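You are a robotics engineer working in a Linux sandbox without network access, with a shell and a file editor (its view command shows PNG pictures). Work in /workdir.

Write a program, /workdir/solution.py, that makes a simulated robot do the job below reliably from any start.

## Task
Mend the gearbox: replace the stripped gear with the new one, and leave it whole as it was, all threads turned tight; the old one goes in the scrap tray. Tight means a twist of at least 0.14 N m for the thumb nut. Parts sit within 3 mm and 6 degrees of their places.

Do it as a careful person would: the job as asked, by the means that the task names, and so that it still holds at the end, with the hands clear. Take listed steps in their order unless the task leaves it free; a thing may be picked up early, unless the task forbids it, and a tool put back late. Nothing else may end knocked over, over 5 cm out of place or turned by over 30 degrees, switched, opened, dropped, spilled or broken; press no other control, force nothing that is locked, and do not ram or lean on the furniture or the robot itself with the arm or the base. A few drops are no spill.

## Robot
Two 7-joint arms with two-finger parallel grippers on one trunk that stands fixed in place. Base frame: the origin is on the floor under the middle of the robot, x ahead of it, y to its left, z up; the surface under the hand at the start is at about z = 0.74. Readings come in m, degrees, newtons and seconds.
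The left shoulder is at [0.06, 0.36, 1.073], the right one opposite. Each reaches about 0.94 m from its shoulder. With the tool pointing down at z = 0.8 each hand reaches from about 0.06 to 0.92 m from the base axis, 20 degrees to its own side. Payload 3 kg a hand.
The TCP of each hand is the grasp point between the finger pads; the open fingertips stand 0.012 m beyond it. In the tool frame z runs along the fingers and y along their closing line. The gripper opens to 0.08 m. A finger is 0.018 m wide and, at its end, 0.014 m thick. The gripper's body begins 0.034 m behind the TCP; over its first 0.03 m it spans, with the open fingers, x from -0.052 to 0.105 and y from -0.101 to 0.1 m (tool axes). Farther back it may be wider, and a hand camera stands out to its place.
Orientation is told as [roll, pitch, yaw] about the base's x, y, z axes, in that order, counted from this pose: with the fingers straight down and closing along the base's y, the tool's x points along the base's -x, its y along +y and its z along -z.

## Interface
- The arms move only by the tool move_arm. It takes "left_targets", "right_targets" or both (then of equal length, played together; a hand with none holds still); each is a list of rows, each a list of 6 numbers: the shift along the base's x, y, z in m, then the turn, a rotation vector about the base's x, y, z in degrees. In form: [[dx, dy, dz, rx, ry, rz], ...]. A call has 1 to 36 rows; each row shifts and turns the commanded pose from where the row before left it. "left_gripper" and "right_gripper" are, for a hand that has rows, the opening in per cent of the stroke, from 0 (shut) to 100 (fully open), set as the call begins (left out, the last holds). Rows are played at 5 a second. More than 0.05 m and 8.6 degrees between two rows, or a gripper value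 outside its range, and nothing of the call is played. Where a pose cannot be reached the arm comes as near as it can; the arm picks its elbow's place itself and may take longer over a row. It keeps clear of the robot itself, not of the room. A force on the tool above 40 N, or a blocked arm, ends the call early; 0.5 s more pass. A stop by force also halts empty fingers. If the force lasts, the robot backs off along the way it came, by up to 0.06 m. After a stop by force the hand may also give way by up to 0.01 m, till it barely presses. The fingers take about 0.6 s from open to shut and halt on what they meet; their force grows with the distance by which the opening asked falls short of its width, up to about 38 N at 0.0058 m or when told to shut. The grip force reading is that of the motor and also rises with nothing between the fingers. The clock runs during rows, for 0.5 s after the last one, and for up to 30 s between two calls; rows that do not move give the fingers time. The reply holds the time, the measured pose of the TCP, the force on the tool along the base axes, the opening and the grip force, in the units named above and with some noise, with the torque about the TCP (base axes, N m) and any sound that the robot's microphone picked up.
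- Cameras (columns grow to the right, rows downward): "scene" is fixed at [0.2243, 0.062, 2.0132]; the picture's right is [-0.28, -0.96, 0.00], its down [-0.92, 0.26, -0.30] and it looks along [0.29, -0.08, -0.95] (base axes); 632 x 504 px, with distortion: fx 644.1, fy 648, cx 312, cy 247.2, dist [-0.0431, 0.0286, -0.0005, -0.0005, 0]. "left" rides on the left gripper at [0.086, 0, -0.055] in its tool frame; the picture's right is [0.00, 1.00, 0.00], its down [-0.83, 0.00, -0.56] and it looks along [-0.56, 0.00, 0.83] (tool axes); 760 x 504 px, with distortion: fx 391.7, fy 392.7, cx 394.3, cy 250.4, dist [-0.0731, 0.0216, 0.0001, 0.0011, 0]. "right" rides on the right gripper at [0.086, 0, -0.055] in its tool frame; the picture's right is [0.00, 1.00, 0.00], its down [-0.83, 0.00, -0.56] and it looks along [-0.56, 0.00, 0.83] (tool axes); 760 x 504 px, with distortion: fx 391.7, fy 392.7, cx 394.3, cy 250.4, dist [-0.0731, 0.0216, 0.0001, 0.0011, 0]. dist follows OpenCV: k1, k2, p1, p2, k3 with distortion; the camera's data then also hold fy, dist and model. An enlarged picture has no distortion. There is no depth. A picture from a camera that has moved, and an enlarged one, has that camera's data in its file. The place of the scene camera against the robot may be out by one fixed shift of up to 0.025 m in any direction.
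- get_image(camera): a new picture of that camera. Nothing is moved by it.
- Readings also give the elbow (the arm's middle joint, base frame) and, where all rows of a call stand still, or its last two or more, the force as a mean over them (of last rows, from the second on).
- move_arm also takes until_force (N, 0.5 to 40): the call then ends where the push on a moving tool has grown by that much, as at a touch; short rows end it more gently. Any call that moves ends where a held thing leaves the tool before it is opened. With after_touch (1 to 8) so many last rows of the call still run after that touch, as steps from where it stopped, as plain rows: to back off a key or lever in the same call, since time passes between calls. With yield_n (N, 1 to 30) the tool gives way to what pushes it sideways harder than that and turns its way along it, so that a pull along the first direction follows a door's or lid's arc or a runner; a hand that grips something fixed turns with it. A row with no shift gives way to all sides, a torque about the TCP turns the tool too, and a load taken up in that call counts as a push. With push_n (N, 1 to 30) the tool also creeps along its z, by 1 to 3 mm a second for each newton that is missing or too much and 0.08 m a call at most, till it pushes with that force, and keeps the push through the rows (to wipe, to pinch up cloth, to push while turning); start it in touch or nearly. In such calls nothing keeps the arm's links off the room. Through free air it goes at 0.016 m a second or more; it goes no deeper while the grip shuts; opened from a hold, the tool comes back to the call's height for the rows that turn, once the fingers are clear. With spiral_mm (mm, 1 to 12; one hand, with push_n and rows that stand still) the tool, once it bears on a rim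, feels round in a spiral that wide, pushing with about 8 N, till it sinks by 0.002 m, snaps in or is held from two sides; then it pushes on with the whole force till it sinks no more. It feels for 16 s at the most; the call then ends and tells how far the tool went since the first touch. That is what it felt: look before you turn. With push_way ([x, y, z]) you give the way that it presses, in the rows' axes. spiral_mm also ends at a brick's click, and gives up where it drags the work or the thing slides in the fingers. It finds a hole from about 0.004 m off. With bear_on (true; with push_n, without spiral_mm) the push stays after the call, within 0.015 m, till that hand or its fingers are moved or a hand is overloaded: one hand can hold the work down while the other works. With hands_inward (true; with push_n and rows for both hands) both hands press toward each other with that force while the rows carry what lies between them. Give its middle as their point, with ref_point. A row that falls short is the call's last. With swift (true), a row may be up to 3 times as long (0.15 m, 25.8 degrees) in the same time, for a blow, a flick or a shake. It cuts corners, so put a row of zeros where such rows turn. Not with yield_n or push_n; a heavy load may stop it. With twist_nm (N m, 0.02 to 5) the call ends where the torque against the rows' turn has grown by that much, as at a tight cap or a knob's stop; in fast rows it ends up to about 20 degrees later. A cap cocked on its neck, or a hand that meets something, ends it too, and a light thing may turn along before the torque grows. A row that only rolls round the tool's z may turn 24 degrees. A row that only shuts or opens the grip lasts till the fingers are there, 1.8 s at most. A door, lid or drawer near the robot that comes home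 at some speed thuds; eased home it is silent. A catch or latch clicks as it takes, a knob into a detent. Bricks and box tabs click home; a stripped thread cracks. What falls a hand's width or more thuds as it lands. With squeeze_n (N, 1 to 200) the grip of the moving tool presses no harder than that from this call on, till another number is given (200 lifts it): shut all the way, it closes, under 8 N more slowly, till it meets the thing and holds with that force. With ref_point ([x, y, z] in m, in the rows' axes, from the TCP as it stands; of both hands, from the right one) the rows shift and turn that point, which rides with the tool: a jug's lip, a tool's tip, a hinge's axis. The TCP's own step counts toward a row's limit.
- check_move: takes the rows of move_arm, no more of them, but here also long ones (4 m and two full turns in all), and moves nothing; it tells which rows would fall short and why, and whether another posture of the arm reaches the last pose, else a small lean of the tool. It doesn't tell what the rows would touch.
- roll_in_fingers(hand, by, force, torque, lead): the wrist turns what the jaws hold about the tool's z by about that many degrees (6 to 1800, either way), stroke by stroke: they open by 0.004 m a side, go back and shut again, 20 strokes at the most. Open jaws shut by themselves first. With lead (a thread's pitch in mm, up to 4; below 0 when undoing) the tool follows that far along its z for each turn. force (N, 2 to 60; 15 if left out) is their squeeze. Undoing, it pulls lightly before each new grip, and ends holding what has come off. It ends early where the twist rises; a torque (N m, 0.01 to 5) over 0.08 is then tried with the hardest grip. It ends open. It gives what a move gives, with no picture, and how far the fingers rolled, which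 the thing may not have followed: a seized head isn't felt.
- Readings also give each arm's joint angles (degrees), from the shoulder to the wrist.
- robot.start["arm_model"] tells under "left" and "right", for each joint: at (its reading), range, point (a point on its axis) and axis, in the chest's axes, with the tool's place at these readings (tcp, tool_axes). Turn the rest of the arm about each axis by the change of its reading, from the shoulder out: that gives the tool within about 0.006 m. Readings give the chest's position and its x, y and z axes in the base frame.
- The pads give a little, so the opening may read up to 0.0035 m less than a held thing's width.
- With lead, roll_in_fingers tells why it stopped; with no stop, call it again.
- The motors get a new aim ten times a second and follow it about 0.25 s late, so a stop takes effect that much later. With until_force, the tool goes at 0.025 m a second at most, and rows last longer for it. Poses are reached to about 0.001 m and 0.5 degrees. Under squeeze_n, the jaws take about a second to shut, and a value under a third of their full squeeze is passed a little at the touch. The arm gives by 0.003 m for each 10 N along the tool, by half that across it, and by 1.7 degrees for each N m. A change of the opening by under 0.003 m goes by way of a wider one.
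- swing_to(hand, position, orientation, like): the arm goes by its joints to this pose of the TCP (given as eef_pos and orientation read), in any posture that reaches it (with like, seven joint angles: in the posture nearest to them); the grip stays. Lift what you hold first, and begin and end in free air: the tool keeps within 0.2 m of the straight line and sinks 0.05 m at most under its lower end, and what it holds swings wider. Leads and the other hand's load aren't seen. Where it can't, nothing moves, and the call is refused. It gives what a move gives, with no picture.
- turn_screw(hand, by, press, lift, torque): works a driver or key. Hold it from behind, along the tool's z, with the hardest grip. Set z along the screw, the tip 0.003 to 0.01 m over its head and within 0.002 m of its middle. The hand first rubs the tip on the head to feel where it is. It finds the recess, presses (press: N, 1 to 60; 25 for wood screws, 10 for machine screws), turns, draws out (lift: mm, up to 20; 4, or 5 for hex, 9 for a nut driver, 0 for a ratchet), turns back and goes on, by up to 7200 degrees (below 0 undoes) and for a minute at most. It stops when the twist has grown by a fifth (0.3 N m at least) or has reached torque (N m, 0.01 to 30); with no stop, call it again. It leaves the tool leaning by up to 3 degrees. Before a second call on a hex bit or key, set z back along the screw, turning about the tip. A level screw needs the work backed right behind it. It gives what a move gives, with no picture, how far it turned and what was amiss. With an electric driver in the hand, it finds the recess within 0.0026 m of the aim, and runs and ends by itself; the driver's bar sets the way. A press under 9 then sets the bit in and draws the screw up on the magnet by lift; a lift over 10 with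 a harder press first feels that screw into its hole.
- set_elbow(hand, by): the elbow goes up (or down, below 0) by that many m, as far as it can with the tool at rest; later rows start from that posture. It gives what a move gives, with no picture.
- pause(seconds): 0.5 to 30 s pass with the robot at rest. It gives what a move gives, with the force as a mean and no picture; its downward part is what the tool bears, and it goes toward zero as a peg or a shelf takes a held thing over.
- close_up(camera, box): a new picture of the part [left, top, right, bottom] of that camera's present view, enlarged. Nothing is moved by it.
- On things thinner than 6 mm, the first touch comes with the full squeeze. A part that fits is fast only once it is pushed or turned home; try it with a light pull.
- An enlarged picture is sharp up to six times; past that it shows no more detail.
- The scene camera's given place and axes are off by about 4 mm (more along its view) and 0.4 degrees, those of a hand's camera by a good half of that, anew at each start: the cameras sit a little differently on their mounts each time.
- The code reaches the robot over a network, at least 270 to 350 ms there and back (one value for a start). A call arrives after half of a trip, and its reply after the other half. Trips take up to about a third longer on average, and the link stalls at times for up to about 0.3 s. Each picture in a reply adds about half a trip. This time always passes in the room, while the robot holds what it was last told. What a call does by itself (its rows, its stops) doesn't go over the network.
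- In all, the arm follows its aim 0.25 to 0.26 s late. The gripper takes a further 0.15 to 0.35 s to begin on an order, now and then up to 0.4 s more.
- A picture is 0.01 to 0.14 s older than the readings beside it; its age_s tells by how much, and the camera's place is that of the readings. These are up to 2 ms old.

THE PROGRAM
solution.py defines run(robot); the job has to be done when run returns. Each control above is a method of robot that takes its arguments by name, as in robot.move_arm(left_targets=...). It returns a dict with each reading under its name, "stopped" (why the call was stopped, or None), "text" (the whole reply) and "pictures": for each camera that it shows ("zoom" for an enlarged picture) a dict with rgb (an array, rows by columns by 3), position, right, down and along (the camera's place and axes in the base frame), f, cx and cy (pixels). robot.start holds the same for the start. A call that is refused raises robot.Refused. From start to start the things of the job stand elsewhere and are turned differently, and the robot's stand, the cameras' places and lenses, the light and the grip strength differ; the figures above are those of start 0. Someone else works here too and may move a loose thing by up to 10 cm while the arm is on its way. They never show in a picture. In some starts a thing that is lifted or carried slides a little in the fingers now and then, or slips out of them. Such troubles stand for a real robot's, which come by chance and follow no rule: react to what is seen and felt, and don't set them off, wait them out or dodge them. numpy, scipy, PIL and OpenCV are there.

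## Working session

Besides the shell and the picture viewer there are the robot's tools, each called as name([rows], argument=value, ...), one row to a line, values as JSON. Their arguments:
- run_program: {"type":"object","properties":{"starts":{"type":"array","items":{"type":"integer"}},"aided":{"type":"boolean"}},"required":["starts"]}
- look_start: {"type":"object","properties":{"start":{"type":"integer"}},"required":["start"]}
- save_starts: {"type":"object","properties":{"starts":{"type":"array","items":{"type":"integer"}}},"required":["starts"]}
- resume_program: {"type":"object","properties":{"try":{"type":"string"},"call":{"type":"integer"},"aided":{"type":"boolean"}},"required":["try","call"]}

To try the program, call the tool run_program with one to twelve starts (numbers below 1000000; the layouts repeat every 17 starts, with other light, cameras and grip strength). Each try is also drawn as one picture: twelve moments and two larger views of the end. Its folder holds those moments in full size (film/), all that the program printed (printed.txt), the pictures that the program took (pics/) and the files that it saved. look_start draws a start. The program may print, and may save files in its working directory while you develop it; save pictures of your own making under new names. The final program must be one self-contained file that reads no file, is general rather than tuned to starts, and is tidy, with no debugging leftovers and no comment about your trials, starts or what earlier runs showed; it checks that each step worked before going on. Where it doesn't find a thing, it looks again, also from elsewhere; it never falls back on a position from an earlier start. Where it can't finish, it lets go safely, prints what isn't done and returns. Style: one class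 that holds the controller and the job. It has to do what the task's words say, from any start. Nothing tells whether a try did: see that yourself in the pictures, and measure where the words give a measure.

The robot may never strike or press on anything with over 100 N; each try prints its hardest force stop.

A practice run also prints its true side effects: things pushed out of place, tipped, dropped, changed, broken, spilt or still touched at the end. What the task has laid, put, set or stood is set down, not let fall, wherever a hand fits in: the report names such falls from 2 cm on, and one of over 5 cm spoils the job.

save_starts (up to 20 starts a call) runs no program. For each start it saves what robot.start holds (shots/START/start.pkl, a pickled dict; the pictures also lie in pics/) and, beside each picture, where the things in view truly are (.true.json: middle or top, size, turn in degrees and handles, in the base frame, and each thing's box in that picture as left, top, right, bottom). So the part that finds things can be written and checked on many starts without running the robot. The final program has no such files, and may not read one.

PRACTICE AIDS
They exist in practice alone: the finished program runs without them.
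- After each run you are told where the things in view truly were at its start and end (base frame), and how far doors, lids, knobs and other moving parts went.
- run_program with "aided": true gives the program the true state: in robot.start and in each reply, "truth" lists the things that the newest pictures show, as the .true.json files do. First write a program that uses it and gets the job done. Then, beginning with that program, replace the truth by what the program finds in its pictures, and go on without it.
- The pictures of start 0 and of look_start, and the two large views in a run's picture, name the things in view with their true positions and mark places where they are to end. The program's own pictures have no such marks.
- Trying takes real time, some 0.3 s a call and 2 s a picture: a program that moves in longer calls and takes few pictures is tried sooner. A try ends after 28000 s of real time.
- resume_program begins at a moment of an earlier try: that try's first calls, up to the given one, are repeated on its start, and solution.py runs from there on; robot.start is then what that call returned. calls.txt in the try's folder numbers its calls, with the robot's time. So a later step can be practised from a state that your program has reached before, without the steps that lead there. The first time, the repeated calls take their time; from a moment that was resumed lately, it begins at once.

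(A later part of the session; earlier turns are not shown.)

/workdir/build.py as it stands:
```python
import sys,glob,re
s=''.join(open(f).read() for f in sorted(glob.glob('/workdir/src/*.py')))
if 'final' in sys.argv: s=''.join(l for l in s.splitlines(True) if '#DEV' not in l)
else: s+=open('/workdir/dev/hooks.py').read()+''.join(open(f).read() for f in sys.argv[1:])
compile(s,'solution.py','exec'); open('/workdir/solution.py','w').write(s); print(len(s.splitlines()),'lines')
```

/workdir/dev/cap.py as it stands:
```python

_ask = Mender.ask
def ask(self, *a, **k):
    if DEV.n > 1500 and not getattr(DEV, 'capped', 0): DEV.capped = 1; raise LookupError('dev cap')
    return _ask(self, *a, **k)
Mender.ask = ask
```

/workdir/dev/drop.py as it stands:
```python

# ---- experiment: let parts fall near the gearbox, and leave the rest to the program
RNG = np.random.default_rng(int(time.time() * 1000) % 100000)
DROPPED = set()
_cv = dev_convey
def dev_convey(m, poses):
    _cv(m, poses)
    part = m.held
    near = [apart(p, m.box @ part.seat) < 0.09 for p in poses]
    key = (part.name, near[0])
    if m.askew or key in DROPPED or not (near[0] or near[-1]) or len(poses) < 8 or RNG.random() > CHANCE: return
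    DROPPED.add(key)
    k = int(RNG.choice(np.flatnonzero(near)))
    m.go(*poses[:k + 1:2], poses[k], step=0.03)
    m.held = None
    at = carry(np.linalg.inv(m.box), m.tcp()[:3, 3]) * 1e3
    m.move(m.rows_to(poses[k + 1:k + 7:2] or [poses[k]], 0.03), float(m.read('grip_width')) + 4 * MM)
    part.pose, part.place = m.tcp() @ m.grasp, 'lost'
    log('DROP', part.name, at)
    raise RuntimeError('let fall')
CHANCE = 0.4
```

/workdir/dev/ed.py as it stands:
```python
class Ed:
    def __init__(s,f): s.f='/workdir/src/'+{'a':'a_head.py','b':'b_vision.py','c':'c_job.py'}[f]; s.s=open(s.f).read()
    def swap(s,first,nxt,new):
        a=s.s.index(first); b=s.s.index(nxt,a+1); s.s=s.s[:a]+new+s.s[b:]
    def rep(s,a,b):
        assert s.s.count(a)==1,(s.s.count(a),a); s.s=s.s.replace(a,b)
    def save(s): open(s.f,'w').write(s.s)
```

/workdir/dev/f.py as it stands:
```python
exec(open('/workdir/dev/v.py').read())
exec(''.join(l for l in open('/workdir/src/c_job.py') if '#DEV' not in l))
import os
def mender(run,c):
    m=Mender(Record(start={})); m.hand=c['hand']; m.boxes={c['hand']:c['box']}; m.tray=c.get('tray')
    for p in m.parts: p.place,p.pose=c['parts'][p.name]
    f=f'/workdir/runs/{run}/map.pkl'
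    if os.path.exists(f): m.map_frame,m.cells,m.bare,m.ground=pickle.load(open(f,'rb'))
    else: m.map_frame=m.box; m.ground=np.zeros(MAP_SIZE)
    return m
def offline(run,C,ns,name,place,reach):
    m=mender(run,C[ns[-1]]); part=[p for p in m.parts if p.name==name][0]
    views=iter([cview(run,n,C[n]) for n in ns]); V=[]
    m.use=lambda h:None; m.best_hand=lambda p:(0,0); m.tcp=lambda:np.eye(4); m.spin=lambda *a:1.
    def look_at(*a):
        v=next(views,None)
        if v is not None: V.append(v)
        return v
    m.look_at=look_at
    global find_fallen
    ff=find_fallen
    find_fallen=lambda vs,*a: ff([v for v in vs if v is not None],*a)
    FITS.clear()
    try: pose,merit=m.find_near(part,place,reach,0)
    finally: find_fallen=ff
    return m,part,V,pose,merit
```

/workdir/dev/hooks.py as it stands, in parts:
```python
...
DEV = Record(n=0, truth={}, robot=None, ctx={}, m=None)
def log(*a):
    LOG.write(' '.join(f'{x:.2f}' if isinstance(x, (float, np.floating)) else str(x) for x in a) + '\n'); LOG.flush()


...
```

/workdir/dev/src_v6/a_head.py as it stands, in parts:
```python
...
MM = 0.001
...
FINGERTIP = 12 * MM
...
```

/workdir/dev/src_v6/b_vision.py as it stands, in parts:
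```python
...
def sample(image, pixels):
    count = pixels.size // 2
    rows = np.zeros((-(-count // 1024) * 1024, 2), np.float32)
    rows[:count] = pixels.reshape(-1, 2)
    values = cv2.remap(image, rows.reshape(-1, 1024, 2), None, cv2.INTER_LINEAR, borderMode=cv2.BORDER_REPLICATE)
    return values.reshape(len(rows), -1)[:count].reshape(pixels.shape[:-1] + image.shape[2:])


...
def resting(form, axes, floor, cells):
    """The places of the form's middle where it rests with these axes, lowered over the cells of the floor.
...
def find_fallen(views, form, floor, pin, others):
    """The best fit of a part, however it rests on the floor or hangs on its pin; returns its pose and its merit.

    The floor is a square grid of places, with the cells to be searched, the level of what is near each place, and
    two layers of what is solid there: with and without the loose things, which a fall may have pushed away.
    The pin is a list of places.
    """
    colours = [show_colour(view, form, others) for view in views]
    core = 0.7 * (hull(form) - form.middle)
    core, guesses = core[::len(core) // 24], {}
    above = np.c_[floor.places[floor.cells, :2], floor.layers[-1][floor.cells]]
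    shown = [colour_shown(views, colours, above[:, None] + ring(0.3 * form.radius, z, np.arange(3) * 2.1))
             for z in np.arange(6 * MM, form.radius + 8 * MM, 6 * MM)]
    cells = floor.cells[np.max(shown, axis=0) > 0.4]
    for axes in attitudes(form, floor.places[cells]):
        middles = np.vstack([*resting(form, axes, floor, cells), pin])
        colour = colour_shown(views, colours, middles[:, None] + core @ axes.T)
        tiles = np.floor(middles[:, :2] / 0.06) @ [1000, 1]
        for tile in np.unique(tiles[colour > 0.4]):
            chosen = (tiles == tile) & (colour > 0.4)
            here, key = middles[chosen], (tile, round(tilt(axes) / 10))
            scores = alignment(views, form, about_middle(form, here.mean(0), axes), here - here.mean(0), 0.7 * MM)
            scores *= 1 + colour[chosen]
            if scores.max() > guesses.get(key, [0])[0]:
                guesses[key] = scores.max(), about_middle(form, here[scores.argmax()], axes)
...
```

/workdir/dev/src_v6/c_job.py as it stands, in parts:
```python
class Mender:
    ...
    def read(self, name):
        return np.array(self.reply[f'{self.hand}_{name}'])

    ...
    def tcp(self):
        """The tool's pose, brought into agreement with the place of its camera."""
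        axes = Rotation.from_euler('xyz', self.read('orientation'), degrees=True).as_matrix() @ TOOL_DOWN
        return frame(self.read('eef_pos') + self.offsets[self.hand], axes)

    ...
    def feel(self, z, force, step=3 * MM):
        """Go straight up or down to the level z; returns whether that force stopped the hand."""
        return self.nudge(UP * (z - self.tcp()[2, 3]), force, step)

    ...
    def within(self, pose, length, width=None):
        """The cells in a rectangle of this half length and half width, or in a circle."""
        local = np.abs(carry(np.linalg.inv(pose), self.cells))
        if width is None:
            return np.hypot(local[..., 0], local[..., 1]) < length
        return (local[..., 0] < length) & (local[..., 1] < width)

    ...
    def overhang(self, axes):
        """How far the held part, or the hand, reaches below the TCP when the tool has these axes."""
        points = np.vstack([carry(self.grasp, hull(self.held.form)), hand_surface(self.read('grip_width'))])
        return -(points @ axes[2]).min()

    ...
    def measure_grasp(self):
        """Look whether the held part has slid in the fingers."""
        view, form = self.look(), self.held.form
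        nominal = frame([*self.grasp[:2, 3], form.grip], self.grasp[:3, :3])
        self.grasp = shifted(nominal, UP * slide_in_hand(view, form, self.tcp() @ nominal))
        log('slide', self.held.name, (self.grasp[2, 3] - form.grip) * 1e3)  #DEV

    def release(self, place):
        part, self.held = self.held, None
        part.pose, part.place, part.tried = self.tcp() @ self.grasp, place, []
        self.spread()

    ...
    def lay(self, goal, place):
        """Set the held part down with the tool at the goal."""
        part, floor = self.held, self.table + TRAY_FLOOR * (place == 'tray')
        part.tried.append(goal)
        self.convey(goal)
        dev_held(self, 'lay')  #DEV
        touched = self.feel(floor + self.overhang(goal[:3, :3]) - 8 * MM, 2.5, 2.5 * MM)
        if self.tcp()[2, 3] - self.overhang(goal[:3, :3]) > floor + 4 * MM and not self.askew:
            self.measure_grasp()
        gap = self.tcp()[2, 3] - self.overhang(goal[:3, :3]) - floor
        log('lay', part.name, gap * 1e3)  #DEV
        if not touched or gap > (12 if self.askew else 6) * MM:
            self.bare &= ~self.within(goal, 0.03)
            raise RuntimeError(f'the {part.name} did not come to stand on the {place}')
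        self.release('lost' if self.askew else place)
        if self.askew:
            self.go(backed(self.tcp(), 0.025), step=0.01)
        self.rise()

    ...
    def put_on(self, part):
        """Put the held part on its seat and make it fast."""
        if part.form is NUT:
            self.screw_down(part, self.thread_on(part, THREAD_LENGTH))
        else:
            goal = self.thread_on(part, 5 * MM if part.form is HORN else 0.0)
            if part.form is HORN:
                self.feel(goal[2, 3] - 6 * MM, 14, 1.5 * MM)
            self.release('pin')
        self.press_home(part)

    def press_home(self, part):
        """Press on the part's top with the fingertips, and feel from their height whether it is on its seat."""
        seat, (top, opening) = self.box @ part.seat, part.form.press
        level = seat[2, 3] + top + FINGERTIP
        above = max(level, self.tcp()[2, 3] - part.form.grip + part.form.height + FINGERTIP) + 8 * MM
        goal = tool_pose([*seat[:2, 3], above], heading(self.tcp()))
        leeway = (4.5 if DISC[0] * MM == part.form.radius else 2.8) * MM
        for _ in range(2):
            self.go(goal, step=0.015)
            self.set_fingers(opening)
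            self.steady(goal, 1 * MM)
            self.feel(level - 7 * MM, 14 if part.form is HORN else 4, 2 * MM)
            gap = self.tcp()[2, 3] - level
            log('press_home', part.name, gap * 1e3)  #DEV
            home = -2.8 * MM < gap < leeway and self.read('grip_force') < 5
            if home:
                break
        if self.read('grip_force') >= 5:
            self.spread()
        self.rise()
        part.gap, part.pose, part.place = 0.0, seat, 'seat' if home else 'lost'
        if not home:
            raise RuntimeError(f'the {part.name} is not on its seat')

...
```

```bash
cd /workdir; python - <<'E'
exec(open('/workdir/dev/ed.py').read())
e=Ed('b')
e.rep("""        middles = np.vstack([*resting(form, axes, floor, cells), pin])
""","""        lowest = pin[0, 2] + min(axes[2, 2], 0) * (2 * form.middle[2] - form.height) - 1 * MM
        middles = np.vstack([*resting(form, axes, floor, cells), pin[pin[:, 2] > lowest]])
""")
e.rep("""    The pin is a list of places.
""","""    The pin is a list of places for the part's middle, from the seat upward.
""")
e.save()
e=Ed('c')
e.rep("""        touched = self.feel(floor + self.overhang(goal[:3, :3]) - 8 * MM, 2.5, 2.5 * MM)
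        if self.tcp()[2, 3] - self.overhang(goal[:3, :3]) > floor + 4 * MM and not self.askew:
            self.measure_grasp()
        gap = self.tcp()[2, 3] - self.overhang(goal[:3, :3]) - floor
        log('lay', part.name, gap * 1e3)  #DEV
        if not touched or gap > (12 if self.askew else 6) * MM:
            self.bare &= ~self.within(goal, 0.03)
            raise RuntimeError(f'the {part.name} did not come to stand on the {place}')
        self.release('lost' if self.askew else place)
""","""        for _ in range(2):
            touched = self.feel(floor + FINGERTIP - 6 * MM, 2.5, 2.5 * MM)
            if self.tcp()[2, 3] - self.overhang(goal[:3, :3]) > floor + 4 * MM and not self.askew:
                self.measure_grasp()
            gap = self.tcp()[2, 3] - self.overhang(goal[:3, :3]) - floor
            log('lay', part.name, gap * 1e3)  #DEV
            if touched and gap < (12 if self.askew else 6) * MM:
                break
        else:
            self.bare &= ~self.within(goal, 0.03)
            raise RuntimeError(f'the {part.name} did not come to stand on the {place}')
        self.release('lost' if self.askew or gap < -6 * MM else place)
""")
e.save()
E
cat dev/bench.py; grep -h '^lay' runs/029*/log.txt | awk '{print $NF}' | sort -n | awk '{a[NR]=$1} END{print a[1],a[2],a[3],a[int(NR/2)],a[NR-2],a[NR-1],a[NR],NR}'; grep -h '^tighten' runs/029*/log.txt | awk '{print $2}' | sort -n | tr '\n' ' '; echo; grep -h '^check_' runs/029*/log.txt | awk '{print $1, $NF}' | sort -k1,1 -k2n | awk '{printf "%s ", $2}'; echo; grep -h '^press_home' runs/029*/log.txt | sed 's/press_home //' | awk '{v=$NF; $NF=""; s[$0]=s[$0]" "v} END{for(k in s) print k, s[k]}'
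```

```text
import os; os.environ['OMP_NUM_THREADS']=os.environ['OPENBLAS_NUM_THREADS']='1'
exec(open('/workdir/dev/f.py').read())
cv2.setNumThreads(1)
from multiprocessing import Pool
THR=0.25; cases=pickle.load(open('/workdir/dev/cases.pkl','rb')); CT={}
def one(i):
    c=cases[i]; C=CT.get(c['run']) or CT.setdefault(c['run'],ctx(c['run'])); t0=time.process_time()
    m,part,V,pose,merit=offline(c['run'],C,c['ns'],c['name'],c['place'],c['reach'])
    t=c['t']; err=dt=None
    if pose is not None and t:
        err=np.linalg.norm(carry(pose,UP*part.form.height/2)-t['centre'])*1e3
        f=(lambda a:min(a,180-a)) if part.form.reversible else (lambda a:a); dt=abs(f(tilt(pose))-f(t['tilt']))
    good=err is not None and err<4.5 and dt<12
    tag=('ok ' if good and merit>THR else 'LOW' if good else 'BAD') if c['inside'] else ('FP ' if merit>THR and not good else 'abs')
    at=None if not t else (carry(np.linalg.inv(m.box),t['centre'])*1e3).round().astype(int).tolist()
    rival=max([f[4] for f in FITS if t and np.linalg.norm(carry(f[1],UP*part.form.height/2)-t['centre'])>part.form.radius]+[0])
    return tag,f"{tag} {i} {c['run'][:3]}_{c['run'][9:]}:{c['n']} {c['name']} r{c['reach']} {at} t{t and t['tilt']} m{merit:.2f} rival{rival:.2f} e{-1 if err is None else err:.1f} dt{-1 if dt is None else dt:.0f} {time.process_time()-t0:.0f}s",merit,time.process_time()-t0
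if __name__=='__main__':
    ids=[int(a) for a in sys.argv[1:] if a.isdigit()] or range(len(cases))
    with Pool(2) as p: R=p.map(one,ids,1)
    open('/workdir/dev/bench.txt','w').write('\n'.join(r[1] for r in R)+'\n')
    for r in R:
        if r[0] not in ('ok ','abs') or len(R)<25: print(r[1])
    print({k:sum(r[0]==k for r in R) for k in ('ok ','LOW','BAD','FP ','abs')},'cpu mean/max',np.mean([r[3] for r in R]).round(1),np.max([r[3] for r in R]).round(1))
    print('ok merits',np.sort([r[2] for r in R if r[0]=='ok '])[:12],'absent merits',np.sort([r[2] for r in R if r[0]=='abs'])[-8:])
-7.29 -1.20 -0.73 0.10 0.90 1.00 2.30 96
0.22 0.23 0.23 0.23 0.23 0.23 0.23 0.23 0.23 0.23 0.23 0.23 0.23 0.24 0.25 0.25 0.26 0.26 0.26 0.26 0.26 0.27 0.28 0.29 
0.45 0.47 0.54 0.55 0.58 0.58 0.59 0.60 0.62 0.65 0.65 0.69 0.70 0.70 0.77 0.77 0.78 0.78 0.79 0.79 0.80 0.80 0.81 0.81 0.81 0.82 0.82 0.83 0.83 0.83 0.84 0.85 0.88 0.88 0.89 0.90 0.93 1.00 1.01 1.02 1.02 1.02 1.02 1.03 1.03 1.04 1.04 1.04 1.04 1.05 1.05 1.05 1.05 1.05 1.05 1.05 1.05 1.05 1.05 1.05 
output gear   -0.83 0.28 -0.34 0.13 -0.39 -0.72 -0.63 0.02 0.06 0.12 -1.09 -0.16
left nut   -0.48 0.48 -0.29 0.58 -0.00 0.21 -0.23 -0.05 0.41 -0.29 -0.24 -0.21
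new gear   -0.63 -0.03 -0.38 0.34 -0.44 -0.24 -0.88 -0.18 0.11 -0.39 -0.94 -0.61
horn   -0.38 0.43 -0.44 0.19 -0.24 -0.04 -0.48 0.52 -0.17 0.07 -0.74 -0.30
bridge   -0.78 -0.12 -0.33 0.08 -0.39 -0.34 -0.38 0.32 -0.49 -0.59 -0.69 -0.66
sleeve   -0.13 0.17 0.26 0.58 0.31 0.01 -0.23 1.27 0.66 0.16 -0.09 -0.16
right nut   -0.08 0.33 0.02 -0.49 -0.14 -0.19 -0.33 0.82 0.08 1.02 -0.34 0.60
blue gear   0.92 1.43 0.81 1.38 0.81 0.96 0.87 1.92 1.51 1.32 0.51 1.14
```

```bash
cd /workdir; python build.py dev/drop.py dev/cap.py
```

```text
2005 lines
```

run_program(starts=[10,12,16,2,5,7], aided=true)

```text
start 10: the program ran to its end; ended at 2710 s after 1048 calls; force stops 0; side effects: none; picture: runs/030_start10/film.png
truly, at the start (base frame, m): new gear middle [0.631, -0.252, 0.749], turned -132.0 degrees; spacer sleeve middle [0.732, -0.068, 0.796], turned -103.0 degrees; blue gear middle [0.725, -0.101, 0.792], turned -103.0 degrees; output gear middle [0.718, -0.133, 0.81], turned -103.0 degrees; red bridge middle [0.725, -0.101, 0.81], turned -103.0 degrees; thumb nut middle [0.745, -0.011, 0.822], turned -103.0 degrees; thumb nut middle [0.705, -0.19, 0.822], turned -103.0 degrees; round horn middle [0.718, -0.133, 0.826], turned -103.0 degrees; stripped gear middle [0.732, -0.068, 0.781], turned -103.0 degrees; scrap tray top [0.769, 0.083, 0.744], turned -2.0 degrees; lithium cell middle [0.488, -0.448, 0.778], turned -103.0 degrees; motor driver module middle [0.67, 0.305, 0.76], turned -13.0 degrees; scrap tray middle [0.769, 0.083, 0.751], turned -2.0 degrees; lithium cell middle [0.527, -0.457, 0.778], turned -103.0 degrees; lithium cell middle [0.477, -0.495, 0.778], turned -103.0 degrees; lithium cell middle [0.566, -0.466,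 0.778], turned -103.0 degrees
truly, at the end (base frame, m): new gear middle [0.732, -0.068, 0.781], turned -117.0 degrees; spacer sleeve middle [0.732, -0.069, 0.796], turned 128.0 degrees; blue gear middle [0.725, -0.1, 0.792], turned 30.0 degrees; output gear middle [0.718, -0.133, 0.81], turned -93.0 degrees; red bridge middle [0.725, -0.101, 0.81], turned -102.0 degrees; thumb nut middle [0.745, -0.011, 0.822], turned 48.0 degrees; thumb nut middle [0.705, -0.19, 0.822], turned -47.0 degrees; round horn middle [0.718, -0.133, 0.826], turned 108.0 degrees; stripped gear middle [0.768, 0.079, 0.753], turned -132.0 degrees; scrap tray top [0.769, 0.083, 0.744], turned -2.0 degrees; lithium cell middle [0.477, -0.495, 0.778], turned -103.0 degrees; lithium cell middle [0.516, -0.504, 0.778], turned -103.0 degrees; lithium cell middle [0.488, -0.448, 0.778], turned -103.0 degrees; lithium cell middle [0.527, -0.457, 0.778], turned -103.0 degrees; lithium cell middle [0.555, -0.512, 0.778], turned -103.0 degrees; lithium cell middle [0.566, -0.466, 0.778], turned -103.0 degrees
let fall; trying again
let fall; trying again
let fall; trying again
let fall; trying again
the hand met something on its way down; trying again
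let fall; trying again
the blue gear slipped out of the fingers; trying again
the hand met something on its way down; trying again
the left nut slipped out of the fingers; trying again
let fall; trying again
let fall; trying again
The gearbox is mended.

start 12: the program ran to its end; ended at 392 s after 184 calls; force stops 0; side effects: none; picture: runs/030_start12/film.png
truly, at the start (base frame, m): new gear middle [0.58, -0.104, 0.749], turned 70.0 degrees; blue gear middle [0.675, -0.101, 0.792], turned -103.0 degrees; output gear middle [0.668, -0.133, 0.81], turned -103.0 degrees; red bridge middle [0.675, -0.101, 0.81], turned -103.0 degrees; thumb nut middle [0.695, -0.011, 0.822], turned -103.0 degrees; thumb nut middle [0.655, -0.191, 0.822], turned -103.0 degrees; round horn middle [0.668, -0.133, 0.826], turned -103.0 degrees; stripped gear middle [0.682, -0.069, 0.781], turned -103.0 degrees; scrap tray top [0.64, 0.071, 0.744], turned -118.0 degrees; motor driver module middle [0.62, 0.305, 0.76], turned -13.0 degrees; lithium cell middle [0.555, -0.475, 0.778], turned -103.0 degrees; lithium cell middle [0.516, -0.466, 0.778], turned -103.0 degrees; red fuse middle [0.68, 0.292, 0.758], turned -13.0 degrees; lithium cell middle [0.477, -0.457, 0.778], turned -103.0 degrees; radio module middle [0.632, 0.358, 0.761], turned -103.0 degrees; lithium cell middle [0.544, -0.521, 0.778], turned -103.0 degrees
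truly, at the end (base frame, m): new gear middle [0.58, -0.104, 0.749], turned 70.0 degrees; blue gear middle [0.675, -0.101, 0.792], turned -103.0 degrees; output gear middle [0.668, -0.133, 0.81], turned -102.0 degrees; red bridge middle [0.675, -0.101, 0.81], turned -103.0 degrees; thumb nut middle [0.863, -0.008, 0.75], turned -6.0 degrees; thumb nut middle [0.711, -0.265, 0.746], turned -101.0 degrees; round horn middle [0.766, -0.153, 0.746], turned -43.0 degrees; stripped gear middle [0.682, -0.069, 0.781], turned -103.0 degrees; scrap tray top [0.64, 0.071, 0.744], turned -118.0 degrees; lithium cell middle [0.427, -0.495, 0.778], turned -103.0 degrees; lithium cell middle [0.466, -0.504, 0.778], turned -103.0 degrees; lithium cell middle [0.505, -0.513, 0.778], turned -103.0 degrees; lithium cell middle [0.438, -0.448, 0.778], turned -103.0 degrees; lithium cell middle [0.477, -0.457, 0.778], turned -103.0 degrees; lithium cell middle [0.516, -0.466, 0.778], turned -103.0 degrees; lithium cell middle [0.544, -0.521, 0.778], turned -103.0 degrees
let fall; trying again
Stopped: the left nut lies out of reach. Not done or not confirmed: left nut to the table, bridge to the table, output gear to the table, blue gear to the table, sleeve to the table, stripped gear to the tray, new gear to the seat, sleeve to the seat, blue gear to the seat, output gear to the seat, bridge to the seat, left nut to the seat, right nut to the seat, horn to the seat

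start 16: the program ran to its end; ended at 520 s after 230 calls; force stops 0; side effects: none; picture: runs/030_start16/film.png
truly, at the start (base frame, m): new gear middle [0.611, -0.114, 0.749], turned 119.0 degrees; spacer sleeve middle [0.732, 0.032, 0.796], turned -103.0 degrees; blue gear middle [0.725, -0.001, 0.792], turned -103.0 degrees; output gear middle [0.718, -0.033, 0.81], turned -103.0 degrees; red bridge middle [0.725, -0.001, 0.81], turned -103.0 degrees; thumb nut middle [0.745, 0.089, 0.822], turned -103.0 degrees; thumb nut middle [0.705, -0.09, 0.822], turned -103.0 degrees; round horn middle [0.718, -0.033, 0.826], turned -103.0 degrees; stripped gear middle [0.732, 0.032, 0.781], turned -103.0 degrees; scrap tray top [0.657, 0.199, 0.744], turned -103.0 degrees; lithium cell middle [0.605, -0.374, 0.778], turned -103.0 degrees; lithium cell middle [0.566, -0.366, 0.778], turned -103.0 degrees; lithium cell middle [0.527, -0.357, 0.778], turned -103.0 degrees; lithium cell middle [0.594, -0.421, 0.778], turned -103.0 degrees; lithium cell middle [0.555, -0.412, 0.778], turned -103.0 degrees; lithium cell middle [0.488, -0.348, 0.778], turned -103.0 degrees
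truly, at the end (base frame, m): new gear middle [0.611, -0.114, 0.749], turned 119.0 degrees; spacer sleeve middle [0.732, 0.032, 0.796], turned -103.0 degrees; blue gear middle [0.725, -0.001, 0.792], turned -103.0 degrees; output gear middle [0.624, 0.066, 0.758], turned -50.0 degrees; red bridge middle [0.555, 0.017, 0.746], turned -103.0 degrees; thumb nut middle [0.795, 0.169, 0.746], turned -109.0 degrees; thumb nut middle [0.737, -0.179, 0.746], turned -102.0 degrees; round horn middle [0.619, -0.021, 0.746], turned -162.0 degrees; stripped gear middle [0.732, 0.032, 0.781], turned -103.0 degrees; scrap tray top [0.657, 0.199, 0.744], turned -103.0 degrees; pack lid middle [0.447, -0.574, 0.749], turned -103.0 degrees; lithium cell middle [0.477, -0.395, 0.778], turned -103.0 degrees; lithium cell middle [0.516, -0.404, 0.778], turned -103.0 degrees; orange frame middle [0.535, -0.593, 0.749], turned -103.0 degrees; lithium cell middle [0.555, -0.412, 0.778], turned -103.0 degrees; lithium cell middle [0.488, -0.348, 0.778], turned -103.0 degrees
let fall; trying again
Stopped: OpenCV(4.12.0) /io/opencv/modules/imgproc/src/imgwarp.cpp:1703: error: (-215:Assertion failed) !_map1.empty() in function 'remap'
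. Not done or not confirmed: output gear to the table, blue gear to the table, sleeve to the table, stripped gear to the tray, new gear to the seat, sleeve to the seat, blue gear to the seat, output gear to the seat, bridge to the seat, left nut to the seat, right nut to the seat, horn to the seat

start 2: the program ran to its end; ended at 1596 s after 563 calls; force stops 0; side effects: none; picture: runs/030_start2/film.png
truly, at the start (base frame, m): new gear middle [0.821, -0.139, 0.749], turned -24.0 degrees; blue gear middle [0.725, -0.051, 0.792], turned -103.0 degrees; output gear middle [0.718, -0.083, 0.81], turned -103.0 degrees; red bridge middle [0.725, -0.051, 0.81], turned -103.0 degrees; thumb nut middle [0.745, 0.039, 0.822], turned -103.0 degrees; thumb nut middle [0.705, -0.14, 0.822], turned -103.0 degrees; round horn middle [0.718, -0.083, 0.826], turned -103.0 degrees; stripped gear middle [0.732, -0.018, 0.781], turned -103.0 degrees; scrap tray top [0.579, -0.094, 0.744], turned 115.0 degrees; lithium cell middle [0.566, -0.416, 0.778], turned -103.0 degrees; lithium cell middle [0.527, -0.407, 0.778], turned -103.0 degrees; lithium cell middle [0.605, -0.424, 0.778], turned -103.0 degrees; lithium cell middle [0.488, -0.398, 0.778], turned -103.0 degrees; lithium cell middle [0.555, -0.462, 0.778], turned -103.0 degrees; lithium cell middle [0.516, -0.454, 0.778], turned -103.0 degrees; lithium cell middle [0.594, -0.471, 0.778], turned -103.0 degrees
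truly, at the end (base frame, m): new gear middle [0.729, -0.019, 0.815], turned 21.0 degrees; spacer sleeve middle [0.706, -0.229, 0.746], turned -118.0 degrees; blue gear middle [0.642, 0.04, 0.75], turned -57.0 degrees; output gear middle [0.627, -0.214, 0.758], turned -117.0 degrees; red bridge middle [0.587, 0.114, 0.746], turned -102.0 degrees; thumb nut middle [0.648, 0.11, 0.746], turned 73.0 degrees; thumb nut middle [0.76, -0.211, 0.746], turned -91.0 degrees; round horn middle [0.661, -0.036, 0.746], turned -74.0 degrees; stripped gear middle [0.582, -0.088, 0.753], turned -103.0 degrees; scrap tray top [0.579, -0.094, 0.744], turned 115.0 degrees; lithium cell middle [0.477, -0.445, 0.778], turned -103.0 degrees; lithium cell middle [0.516, -0.454, 0.778], turned -103.0 degrees; lithium cell middle [0.555, -0.462, 0.778], turned -103.0 degrees; lithium cell middle [0.488, -0.398, 0.778], turned -103.0 degrees; pack lid middle [0.447, -0.624, 0.749], turned -103.0 degrees; lithium cell middle [0.527, -0.407, 0.778], turned -103.0 degrees
let fall; trying again
let fall; trying again
let fall; trying again
the hand met something on its way down; trying again
the bridge did not come to stand on the table; trying again
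let fall; trying again
Stopped: the new gear is nowhere to be seen. Not done or not confirmed: new gear to the seat, sleeve to the seat, blue gear to the seat, output gear to the seat, bridge to the seat, left nut to the seat, right nut to the seat, horn to the seat, stripped gear to the tray

start 5: the program ran to its end; ended at 547 s after 220 calls; force stops 0; side effects: none; picture: runs/030_start5/film.png
truly, at the start (base frame, m): new gear middle [0.612, -0.339, 0.749], turned 13.0 degrees; blue gear middle [0.625, -0.101, 0.792], turned -103.0 degrees; output gear middle [0.618, -0.133, 0.81], turned -103.0 degrees; red bridge middle [0.625, -0.101, 0.81], turned -103.0 degrees; thumb nut middle [0.645, -0.011, 0.822], turned -103.0 degrees; thumb nut middle [0.605, -0.191, 0.822], turned -103.0 degrees; round horn middle [0.618, -0.133, 0.826], turned -103.0 degrees; stripped gear middle [0.632, -0.069, 0.781], turned -103.0 degrees; scrap tray top [0.489, -0.046, 0.744], turned -48.0 degrees; lithium cell middle [0.505, -0.475, 0.778], turned -103.0 degrees; lithium cell middle [0.466, -0.466, 0.778], turned -103.0 degrees; lithium cell middle [0.427, -0.457, 0.778], turned -103.0 degrees; lithium cell middle [0.494, -0.521, 0.778], turned -103.0 degrees; lithium cell middle [0.388, -0.448, 0.778], turned -103.0 degrees; lithium cell middle [0.455, -0.513, 0.778], turned -103.0 degrees; lithium cell middle [0.416, -0.504, 0.778], turned -103.0 degrees
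truly, at the end (base frame, m): new gear middle [0.612, -0.339, 0.749], turned 13.0 degrees; blue gear middle [0.625, -0.101, 0.792], turned -103.0 degrees; output gear middle [0.702, -0.1, 0.758], turned -91.0 degrees; red bridge middle [0.553, -0.173, 0.746], turned -103.0 degrees; thumb nut middle [0.59, 0.059, 0.746], turned -124.0 degrees; thumb nut middle [0.648, -0.271, 0.746], turned -106.0 degrees; round horn middle [0.704, -0.211, 0.746], turned -163.0 degrees; stripped gear middle [0.632, -0.069, 0.781], turned -103.0 degrees; scrap tray top [0.488, -0.045, 0.744], turned -48.0 degrees; lithium cell middle [0.416, -0.504, 0.778], turned -103.0 degrees; lithium cell middle [0.455, -0.513, 0.778], turned -103.0 degrees; lithium cell middle [0.377, -0.495, 0.778], turned -103.0 degrees; lithium cell middle [0.494, -0.521, 0.778], turned -103.0 degrees; lithium cell middle [0.427, -0.457, 0.778], turned -103.0 degrees; lithium cell middle [0.466, -0.466, 0.778], turned -103.0 degrees; lithium cell middle [0.388, -0.448, 0.778], turned -103.0 degrees
let fall; trying again
let fall; trying again
Stopped: OpenCV(4.12.0) /io/opencv/modules/imgproc/src/imgwarp.cpp:1703: error: (-215:Assertion failed) !_map1.empty() in function 'remap'
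. Not done or not confirmed: output gear to the table, blue gear to the table, sleeve to the table, stripped gear to the tray, new gear to the seat, sleeve to the seat, blue gear to the seat, output gear to the seat, bridge to the seat, left nut to the seat, right nut to the seat, horn to the seat

start 7: the program ran to its end; ended at 2274 s after 899 calls; force stops 0; side effects: none; picture: runs/030_start7/film.png
truly, at the start (base frame, m): new gear middle [0.525, -0.169, 0.749], turned -29.0 degrees; blue gear middle [0.625, -0.101, 0.792], turned -103.0 degrees; output gear middle [0.618, -0.133, 0.81], turned -103.0 degrees; red bridge middle [0.625, -0.101, 0.81], turned -103.0 degrees; thumb nut middle [0.645, -0.011, 0.822], turned -103.0 degrees; thumb nut middle [0.605, -0.19, 0.822], turned -103.0 degrees; round horn middle [0.618, -0.133, 0.826], turned -103.0 degrees; stripped gear middle [0.632, -0.068, 0.781], turned -103.0 degrees; scrap tray top [0.557, 0.099, 0.744], turned -103.0 degrees; motor driver module middle [0.57, 0.305, 0.76], turned -13.0 degrees; scrap tray middle [0.557, 0.099, 0.751], turned -103.0 degrees; red fuse middle [0.63, 0.292, 0.758], turned -13.0 degrees; lithium cell middle [0.505, -0.474, 0.778], turned -103.0 degrees; radio module middle [0.582, 0.358, 0.761], turned -103.0 degrees; lithium cell middle [0.466, -0.466, 0.778], turned -103.0 degrees; regulator module middle [0.642, 0.344, 0.76], turned 77.0 degrees
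truly, at the end (base frame, m): new gear middle [0.632, -0.068, 0.781], turned -123.0 degrees; blue gear middle [0.625, -0.101, 0.792], turned -79.0 degrees; output gear middle [0.618, -0.133, 0.81], turned 151.0 degrees; red bridge middle [0.625, -0.1, 0.81], turned -103.0 degrees; thumb nut middle [0.645, -0.011, 0.822], turned -63.0 degrees; thumb nut middle [0.605, -0.19, 0.822], turned 107.0 degrees; round horn middle [0.618, -0.133, 0.826], turned -102.0 degrees; stripped gear middle [0.556, 0.102, 0.753], turned -121.0 degrees; scrap tray top [0.557, 0.1, 0.744], turned -103.0 degrees; lithium cell middle [0.416, -0.504, 0.778], turned -103.0 degrees; lithium cell middle [0.455, -0.512, 0.778], turned -103.0 degrees; lithium cell middle [0.377, -0.495, 0.778], turned -103.0 degrees; lithium cell middle [0.494, -0.521, 0.778], turned -103.0 degrees; lithium cell middle [0.427, -0.457, 0.778], turned -103.0 degrees; lithium cell middle [0.466, -0.466, 0.778], turned -103.0 degrees; lithium cell middle [0.388, -0.448, 0.778], turned -103.0 degrees
let fall; trying again
let fall; trying again
let fall; trying again
let fall; trying again
let fall; trying again
let fall; trying again
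let fall; trying again
let fall; trying again
The gearbox is mended.
```

```bash
cd /workdir; python - <<'E'
exec(open('/workdir/dev/ed.py').read())
e=Ed('b')
e.rep("rows = np.zeros((-(-count // 1024) * 1024, 2), np.float32)","rows = np.zeros(((count // 1024 + 1) * 1024, 2), np.float32)")
e.save()
E
python build.py; grep 'DROP\|FOUND\|TROUBLE\|handover\|^drag' runs/030_start{2,12,10,7}/log.txt | cut -c10-190; cat dev/dbg.py dev/show.py dev/f.py
```

```text
1978 lines
start2/log.txt:DROP horn [ 19.54 -70.47  82.57]
start2/log.txt:TROUBLE let fall
start2/log.txt:FOUND 68 horn merit 0.89 at [ -1.35 -63.45   6.07] tilt 2.82 | true [ -1.26 -64.64   5.77] 0
start2/log.txt:FOUND 80 horn merit 0.87 at [ -1.23 -63.65   5.9 ] tilt 2.09 | true [ -1.26 -64.64   5.77] 0
start2/log.txt:DROP left nut [-101.    -10.17  110.52]
start2/log.txt:TROUBLE let fall
start2/log.txt:FOUND 205 left nut merit 0.77 at [-130.28  -25.46    5.44] tilt 179.85 | true [-130.68  -25.01    6.97] 180
start2/log.txt:drag left nut [-14.64  -3.28   0.  ]
start2/log.txt:FOUND 224 left nut merit 0.77 at [-138.2   -26.95    5.34] tilt 179.41 | true None None
start2/log.txt:handover miss [ 0.45 -1.8   0.59]
start2/log.txt:FOUND 262 left nut merit 0.67 at [-139.49 -109.74    5.96] tilt 0.41 | true [-140.47 -111.13    5.77] 0
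start2/log.txt:DROP bridge [-24.45 -59.88  87.87]
start2/log.txt:TROUBLE let fall
start2/log.txt:FOUND 287 bridge merit 0.91 at [-30.29 -62.89  17.  ] tilt 7.39 | true [-31.08 -64.13  16.77] 6
start2/log.txt:FOUND 300 bridge merit 0.69 at [-30.2  -64.81  13.86] tilt 4.60 | true [-31.08 -64.13  16.77] 6
start2/log.txt:TROUBLE the hand met something on its way down
start2/log.txt:FOUND 321 bridge merit 1.01 at [-29.95 -63.41  17.12] tilt 7.25 | true [-30.92 -63.08  17.97] 6
start2/log.txt:TROUBLE the bridge did not come to stand on the table
start2/log.txt:FOUND 352 bridge merit 1.10 at [-130.54 -170.86    5.61] tilt 0.71 | true [-131.06 -171.53    5.77] 0
start2/log.txt:DROP new gear [-32.05  -1.95 105.63]
start2/log.txt:TROUBLE let fall
start2/log.txt:FOUND 441 new gear merit 0.20 at [-29.06 -26.3   51.54] tilt 90.08 | true [-32.25  -3.94  74.77] 29
start2/log.txt:FOUND 454 new gear merit 0.68 at [-31.21  -2.98  75.5 ] tilt 26.19 | true [-32.25  -3.94  74.77] 29
start2/log.txt:FOUND 467 new gear merit 0.17 at [-20.58 -32.19  52.43] tilt 89.91 | true [-32.25  -3.94  74.77] 29
start2/log.txt:FOUND 481 new gear merit 0.32 at [-30.51  -3.49  74.41] tilt 24.79 | true [-32.13  -2.89  75.97] 29
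start2/log.txt:FOUND 493 new gear merit 0.19 at [-25.09  29.43  43.1 ] tilt 139.98 | true [-32.13  -2.89  75.97] 29
start2/log.txt:FOUND 506 new gear merit 0.21 at [-79.21 -36.34  43.46] tilt 140.06 | true [-32.13  -2.89  75.97] 29
start2/log.txt:FOUND 520 new gear merit 0.15 at [  3.6  -87.64  23.03] tilt 90.76 | true [-32.13  -2.89  75.97] 29
start2/log.txt:FOUND 535 new gear merit 0.21 at [-32.01  -3.66  73.93] tilt 29.69 | true [-32.25  -3.94  74.77] 29
start2/log.txt:FOUND 548 new gear merit 0.41 at [-30.62  -2.97  75.49] tilt 27.87 | true [-32.25  -3.94  74.77] 29
start2/log.txt:FOUND 560 new gear merit 0.20 at [-24.18  30.04  51.47] tilt 91.03 | true [-32.25  -3.94  74.77] 29
start12/log.txt:DROP left nut [-91.59   0.7  109.81]
start12/log.txt:TROUBLE let fall
start12/log.txt:FOUND 170 left nut merit 0.55 at [-132.46  163.4    10.68] tilt 89.82 | true [-131.05  163.87    9.96] 90
start12/log.txt:FOUND 182 left nut merit 0.41 at [-135.1   163.38   10.47] tilt 90.26 | true [-131.05  163.87    9.96] 90
start10/log.txt:DROP left nut [-91.57 -60.29  94.89]
start10/log.txt:TROUBLE let fall
start10/log.txt:FOUND 173 left nut merit 0.66 at [-91.9  -63.04   6.59] tilt 1.64 | true [-91.69 -62.34   5.94] 0
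start10/log.txt:DROP bridge [ -0.72  10.08 115.54]
start10/log.txt:TROUBLE let fall
start10/log.txt:FOUND 197 bridge merit 1.09 at [-5.33 87.5   5.55] tilt 0.81 | true [-4.36 87.42  5.94] 180
start10/log.txt:DROP sleeve [-34.3  -41.33  91.19]
start10/log.txt:TROUBLE let fall
start10/log.txt:FOUND 244 sleeve merit 0.60 at [-38.8  -51.76   6.91] tilt 0.79 | true [-37.81 -51.27   5.94] 0
start10/log.txt:FOUND 256 sleeve merit 0.60 at [-38.52 -51.85   6.91] tilt 1.14 | true [-37.81 -51.27   5.94] 0
start10/log.txt:DROP stripped gear [-46.08  -5.94 119.05]
start10/log.txt:TROUBLE let fall
start10/log.txt:FOUND 288 stripped gear merit 0.68 at [ -0.35 -71.01   8.3 ] tilt 178.03 | true [ -1.47 -71.16   9.4 ] 180
start10/log.txt:FOUND 300 stripped gear merit 0.81 at [ -0.56 -71.51   8.78] tilt 179.23 | true [ -1.47 -71.16   9.4 ] 180
start10/log.txt:FOUND 329 stripped gear merit 0.90 at [-184.91    3.38   13.12] tilt 174.78 | true [-184.86    2.86   13.4 ] 180
start10/log.txt:drag sleeve [  8.63 -12.27   0.  ]
start10/log.txt:FOUND 373 sleeve merit 0.60 at [-53.85 -49.91   7.02] tilt 1.09 | true [-53.54 -49.68   5.94] 0
start10/log.txt:TROUBLE the hand met something on its way down
start10/log.txt:FOUND 393 sleeve merit 0.58 at [-53.72 -50.06   7.18] tilt 1.40 | true [-53.54 -49.68   5.94] 0
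start10/log.txt:FOUND 420 sleeve merit 0.62 at [-138.48 -138.36    6.57] tilt 0.27 | true [-138.18 -138.36    5.94] 0
start10/log.txt:DROP blue gear [ 43.19 -43.35 108.79]
start10/log.txt:TROUBLE let fall
start10/log.txt:FOUND 466 blue gear merit 0.69 at [ 40.73 -94.72  24.  ] tilt 1.12 | true [ 40.92 -96.13  22.94] 0
start10/log.txt:FOUND 478 blue gear merit 0.79 at [ 40.83 -95.6   23.61] tilt 1.10 | true [ 40.92 -96.13  22.94] 0
start10/log.txt:FOUND 501 blue gear merit 0.84 at [ 150.13 -130.44    9.71] tilt 2.33 | true [ 150.97 -129.85    9.94] 0
start10/log.txt:TROUBLE the blue gear slipped out of the fingers
start10/log.txt:FOUND 527 blue gear merit 0.60 at [ 55.45 -63.78  10.42] tilt 2.19 | true [ 57.01 -62.79   9.94] 0
start10/log.txt:FOUND 539 blue gear merit 0.71 at [ 57.12 -64.05  10.71] tilt 3.99 | true [ 57.01 -62.79   9.94] 0
start10/log.txt:TROUBLE the hand met something on its way down
start10/log.txt:FOUND 608 bridge merit 1.08 at [-5.23 87.37  5.99] tilt 1.22 | true [-4.36 87.42  5.94] 180
start10/log.txt:drag bridge [87.82 19.7   0.  ]
start10/log.txt:FOUND 631 bridge merit 1.05 at [ 58.98 104.52   5.7 ] tilt 1.10 | true [ 59.39 104.79   5.94] 180
start10/log.txt:TROUBLE the left nut slipped out of the fingers
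start10/log.txt:FOUND 676 left nut merit 0.68 at [-49.23 -60.16   5.97] tilt 179.04 | true [-49.18 -59.97   5.94] 180
start10/log.txt:FOUND 688 left nut merit 0.67 at [-49.28 -60.17   5.89] tilt 179.46 | true [-49.18 -59.97   5.94] 180
start10/log.txt:handover miss [ 0.67 -1.16  0.89]
start10/log.txt:FOUND 723 left nut merit 0.69 at [-100.66 -122.83    5.92] tilt 1.34 | true [-100.62 -122.87    6.4 ] 0
start10/log.txt:DROP left nut [-90.55 -10.69 112.7 ]
start10/log.txt:TROUBLE let fall
start10/log.txt:FOUND 752 left nut merit 0.07 at [28.58 -6.25 93.46] tilt 149.72 | true [161.87  59.12   5.94] 0
start10/log.txt:FOUND 764 left nut merit 0.64 at [ -81.48 -166.94    6.78] tilt 177.74 | true [ -81.39 -167.63    5.94] 180
start10/log.txt:FOUND 776 left nut merit 0.67 at [ -81.75 -167.52    5.84] tilt 179.57 | true [ -81.39 -167.63    5.94] 180
start10/log.txt:handover miss [-0.63 -1.26 -0.96]
start10/log.txt:FOUND 811 left nut merit 0.66 at [-102.31 -121.82    5.73] tilt 0.57 | true [-102.79 -122.33    6.4 ] 0
start10/log.txt:DROP horn [ 34.89 -30.72 116.49]
start10/log.txt:TROUBLE let fall
start10/log.txt:FOUND 972 horn merit 0.59 at [ 55.01 -62.44  17.37] tilt 90.31 | true [ 54.84 -62.26  16.94] 90
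start10/log.txt:FOUND 984 horn merit 0.74 at [ 54.98 -62.43  17.5 ] tilt 89.82 | true [ 54.84 -62.26  16.94] 90
start10/log.txt:FOUND 1008 horn merit 0.84 at [  47.43 -128.53    6.87] tilt 2.86 | true [  48.14 -128.33    5.94] 0
start7/log.txt:DROP right nut [ 99.78  10.6  111.43]
start7/log.txt:TROUBLE let fall
start7/log.txt:FOUND 117 right nut merit 0.49 at [255.22  92.5   10.06] tilt 88.95 | true [256.09  91.54   9.78] 90
start7/log.txt:FOUND 130 right nut merit 0.50 at [255.4   92.44  10.45] tilt 89.25 | true [256.09  91.54   9.78] 90
start7/log.txt:FOUND 154 right nut merit 0.66 at [186.04  78.69   6.05] tilt 3.33 | true [187.37  78.06   5.78] 0
start7/log.txt:DROP output gear [49.98 75.74 62.33]
start7/log.txt:TROUBLE let fall
start7/log.txt:FOUND 255 output gear merit 0.69 at [63.72 76.83 17.36] tilt 2.15 | true [64.59 76.95 17.78] 0
start7/log.txt:DROP sleeve [-58.82 -78.52  58.18]
start7/log.txt:TROUBLE let fall
start7/log.txt:FOUND 294 sleeve merit 0.65 at [-62.03 -83.42   6.42] tilt 0.68 | true [-61.07 -83.71   5.78] 0
start7/log.txt:DROP stripped gear [-44.21 -10.88 105.13]
start7/log.txt:TROUBLE let fall
start7/log.txt:FOUND 319 stripped gear merit 0.82 at [ -62.39 -134.77   20.13] tilt 31.84 | true [ -60.78 -134.91   19.78] 32
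start7/log.txt:FOUND 331 stripped gear merit 0.77 at [ -61.77 -135.03   19.4 ] tilt 31.49 | true [ -60.78 -134.91   19.78] 32
start7/log.txt:FOUND 361 stripped gear merit 0.84 at [-182.23 -111.68   13.  ] tilt 1.27 | true [-180.82 -111.81   12.78] 0
start7/log.txt:DROP new gear [-19.62 -15.13 105.18]
start7/log.txt:TROUBLE let fall
start7/log.txt:FOUND 389 new gear merit 0.30 at [-107.68 -141.11   13.71] tilt 138.19 | true [-108.44 -150.81   11.78] 147
start7/log.txt:FOUND 401 new gear merit 0.80 at [-109.55 -150.88   12.74] tilt 149.09 | true [-108.44 -150.81   11.78] 147
start7/log.txt:handover miss [ 0.52 -0.46  0.49]
start7/log.txt:FOUND 436 new gear merit 0.80 at [ 146.92 -121.26   10.47] tilt 3.13 | true [ 146.75 -120.      9.82] 0
start7/log.txt:DROP blue gear [ -0.06  -0.21 108.87]
start7/log.txt:TROUBLE let fall
start7/log.txt:FOUND 512 blue gear merit 0.65 at [-0.54  0.06 52.47] tilt 0.54 | true [-0.72 -0.09 52.82] 0
start7/log.txt:DROP bridge [ 9.77 70.03 98.73]
start7/log.txt:TROUBLE let fall
start7/log.txt:FOUND 592 bridge merit 0.97 at [ 1.71 55.81  5.55] tilt 1.64 | true [ 2.73 55.79  5.78] 0
start7/log.txt:drag bridge [73.15 16.54  0.  ]
start7/log.txt:FOUND 614 bridge merit 1.09 at [64.63 71.17  5.64] tilt 0.22 | true [65.91 71.1   5.78] 0
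start7/log.txt:drag bridge [ 59.13 -10.17   0.  ]
start7/log.txt:FOUND 636 bridge merit 0.13 at [204.52  66.69   6.26] tilt 2.44 | true [122.68  60.36   5.78] 0
start7/log.txt:FOUND 648 bridge merit 0.10 at [118.43  47.5    6.37] tilt 1.58 | true [122.68  60.36   5.78] 0
start7/log.txt:FOUND 660 bridge merit 0.67 at [121.47  60.39   5.42] tilt 2.98 | true [122.68  60.36   5.78] 0
start7/log.txt:FOUND 672 bridge merit 1.07 at [121.91  60.83   5.56] tilt 1.35 | true [122.68  60.36   5.78] 0
start7/log.txt:DROP left nut [-91.86  -0.4  112.22]
start7/log.txt:TROUBLE let fall
start7/log.txt:FOUND 718 left nut merit 0.64 at [-92.24   0.15  86.54] tilt 0.55 | true [-91.94   0.16  87.82] 0
src=open('/workdir/dev/bench.py').read().split("if __name__")[0]; exec(src)
def dbg(i):
    r=one(i); c=cases[i]; t=c['t']; form=FORM[c['name']]; out=[r[1]]; C=ctx(c['run']); I=np.linalg.inv(C[c['ns'][-1]]['box']); ims=[]
    off=lambda p:f"{((carry(p,UP*form.height/2)-t['centre'])*1e3).round().astype(int)} t{tilt(p):.0f}"
    V=[cview(c['run'],n,C[n]) for n in c['ns']]
    for k,(g,p,score,col,merit) in enumerate(sorted(FITS,key=lambda f:-f[4])[:4]):
        out.append(f"     guess {off(g)} s{score/2:.2f} fit {off(p)} at {(carry(I,p[:3,3])*1e3).round().astype(int)} col {col:.2f} merit {merit:.2f}")
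        if k<2: ims+=[draw(v,form,p,190,label=f'{i} {k} {merit:.2f}') for v in V]
    return '\n'.join(out),ims
with Pool(2) as p: R=p.map(dbg,[int(a) for a in sys.argv[1:]],1)
print('\n'.join(r[0] for r in R)); sheet([im for r in R for im in r[1]],8)
exec(open('/workdir/dev/v.py').read())
cases=pickle.load(open('/workdir/dev/cases.pkl','rb')); ims=[]
for i in map(int,sys.argv[1:]):
    c=cases[i]; C=ctx(c['run']); form=FORM[c['name']]
    for n in c['ns']:
        v=cview(c['run'],n,C[n]); p=np.array(c['t']['centre']); q=project(v,p); s=pixels_per_metre(v,p)*(.05 if form.radius>.012 else .025); size=190
        k=size/2/s; A=np.array([[k,0,size/2-k*q[0]],[0,k,size/2-k*q[1]]])
        im=cv2.warpAffine(np.ascontiguousarray(v.rgb[:,:,::-1]),A,(size,size),flags=cv2.INTER_CUBIC)
        im=np.clip(im*(120/np.exp(table_colour(v).mean())),0,255).astype(np.uint8); cv2.putText(im,str(i),(3,14),0,.45,(0,255,255),1); ims.append(im)
sheet(ims,8)
exec(open('/workdir/dev/v.py').read())
exec(''.join(l for l in open('/workdir/src/c_job.py') if '#DEV' not in l))
import os
def mender(run,c):
    m=Mender(Record(start={})); m.hand=c['hand']; m.boxes={c['hand']:c['box']}; m.tray=c.get('tray')
    for p in m.parts: p.place,p.pose=c['parts'][p.name]
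    f=f'/workdir/runs/{run}/map.pkl'
    if os.path.exists(f): m.map_frame,m.cells,m.bare,m.ground=pickle.load(open(f,'rb'))
    else: m.map_frame=m.box; m.ground=np.zeros(MAP_SIZE)
    return m
def offline(run,C,ns,name,place,reach):
    m=mender(run,C[ns[-1]]); part=[p for p in m.parts if p.name==name][0]
    views=iter([cview(run,n,C[n]) for n in ns]); V=[]
    m.use=lambda h:None; m.best_hand=lambda p:(0,0); m.tcp=lambda:np.eye(4); m.spin=lambda *a:1.
    def look_at(*a):
        v=next(views,None)
        if v is not None: V.append(v)
        return v
    m.look_at=look_at
    global find_fallen
    ff=find_fallen
    find_fallen=lambda vs,*a: ff([v for v in vs if v is not None],*a)
    FITS.clear()
    try: pose,merit=m.find_near(part,place,reach,0)
    finally: find_fallen=ff
    return m,part,V,pose,merit
```

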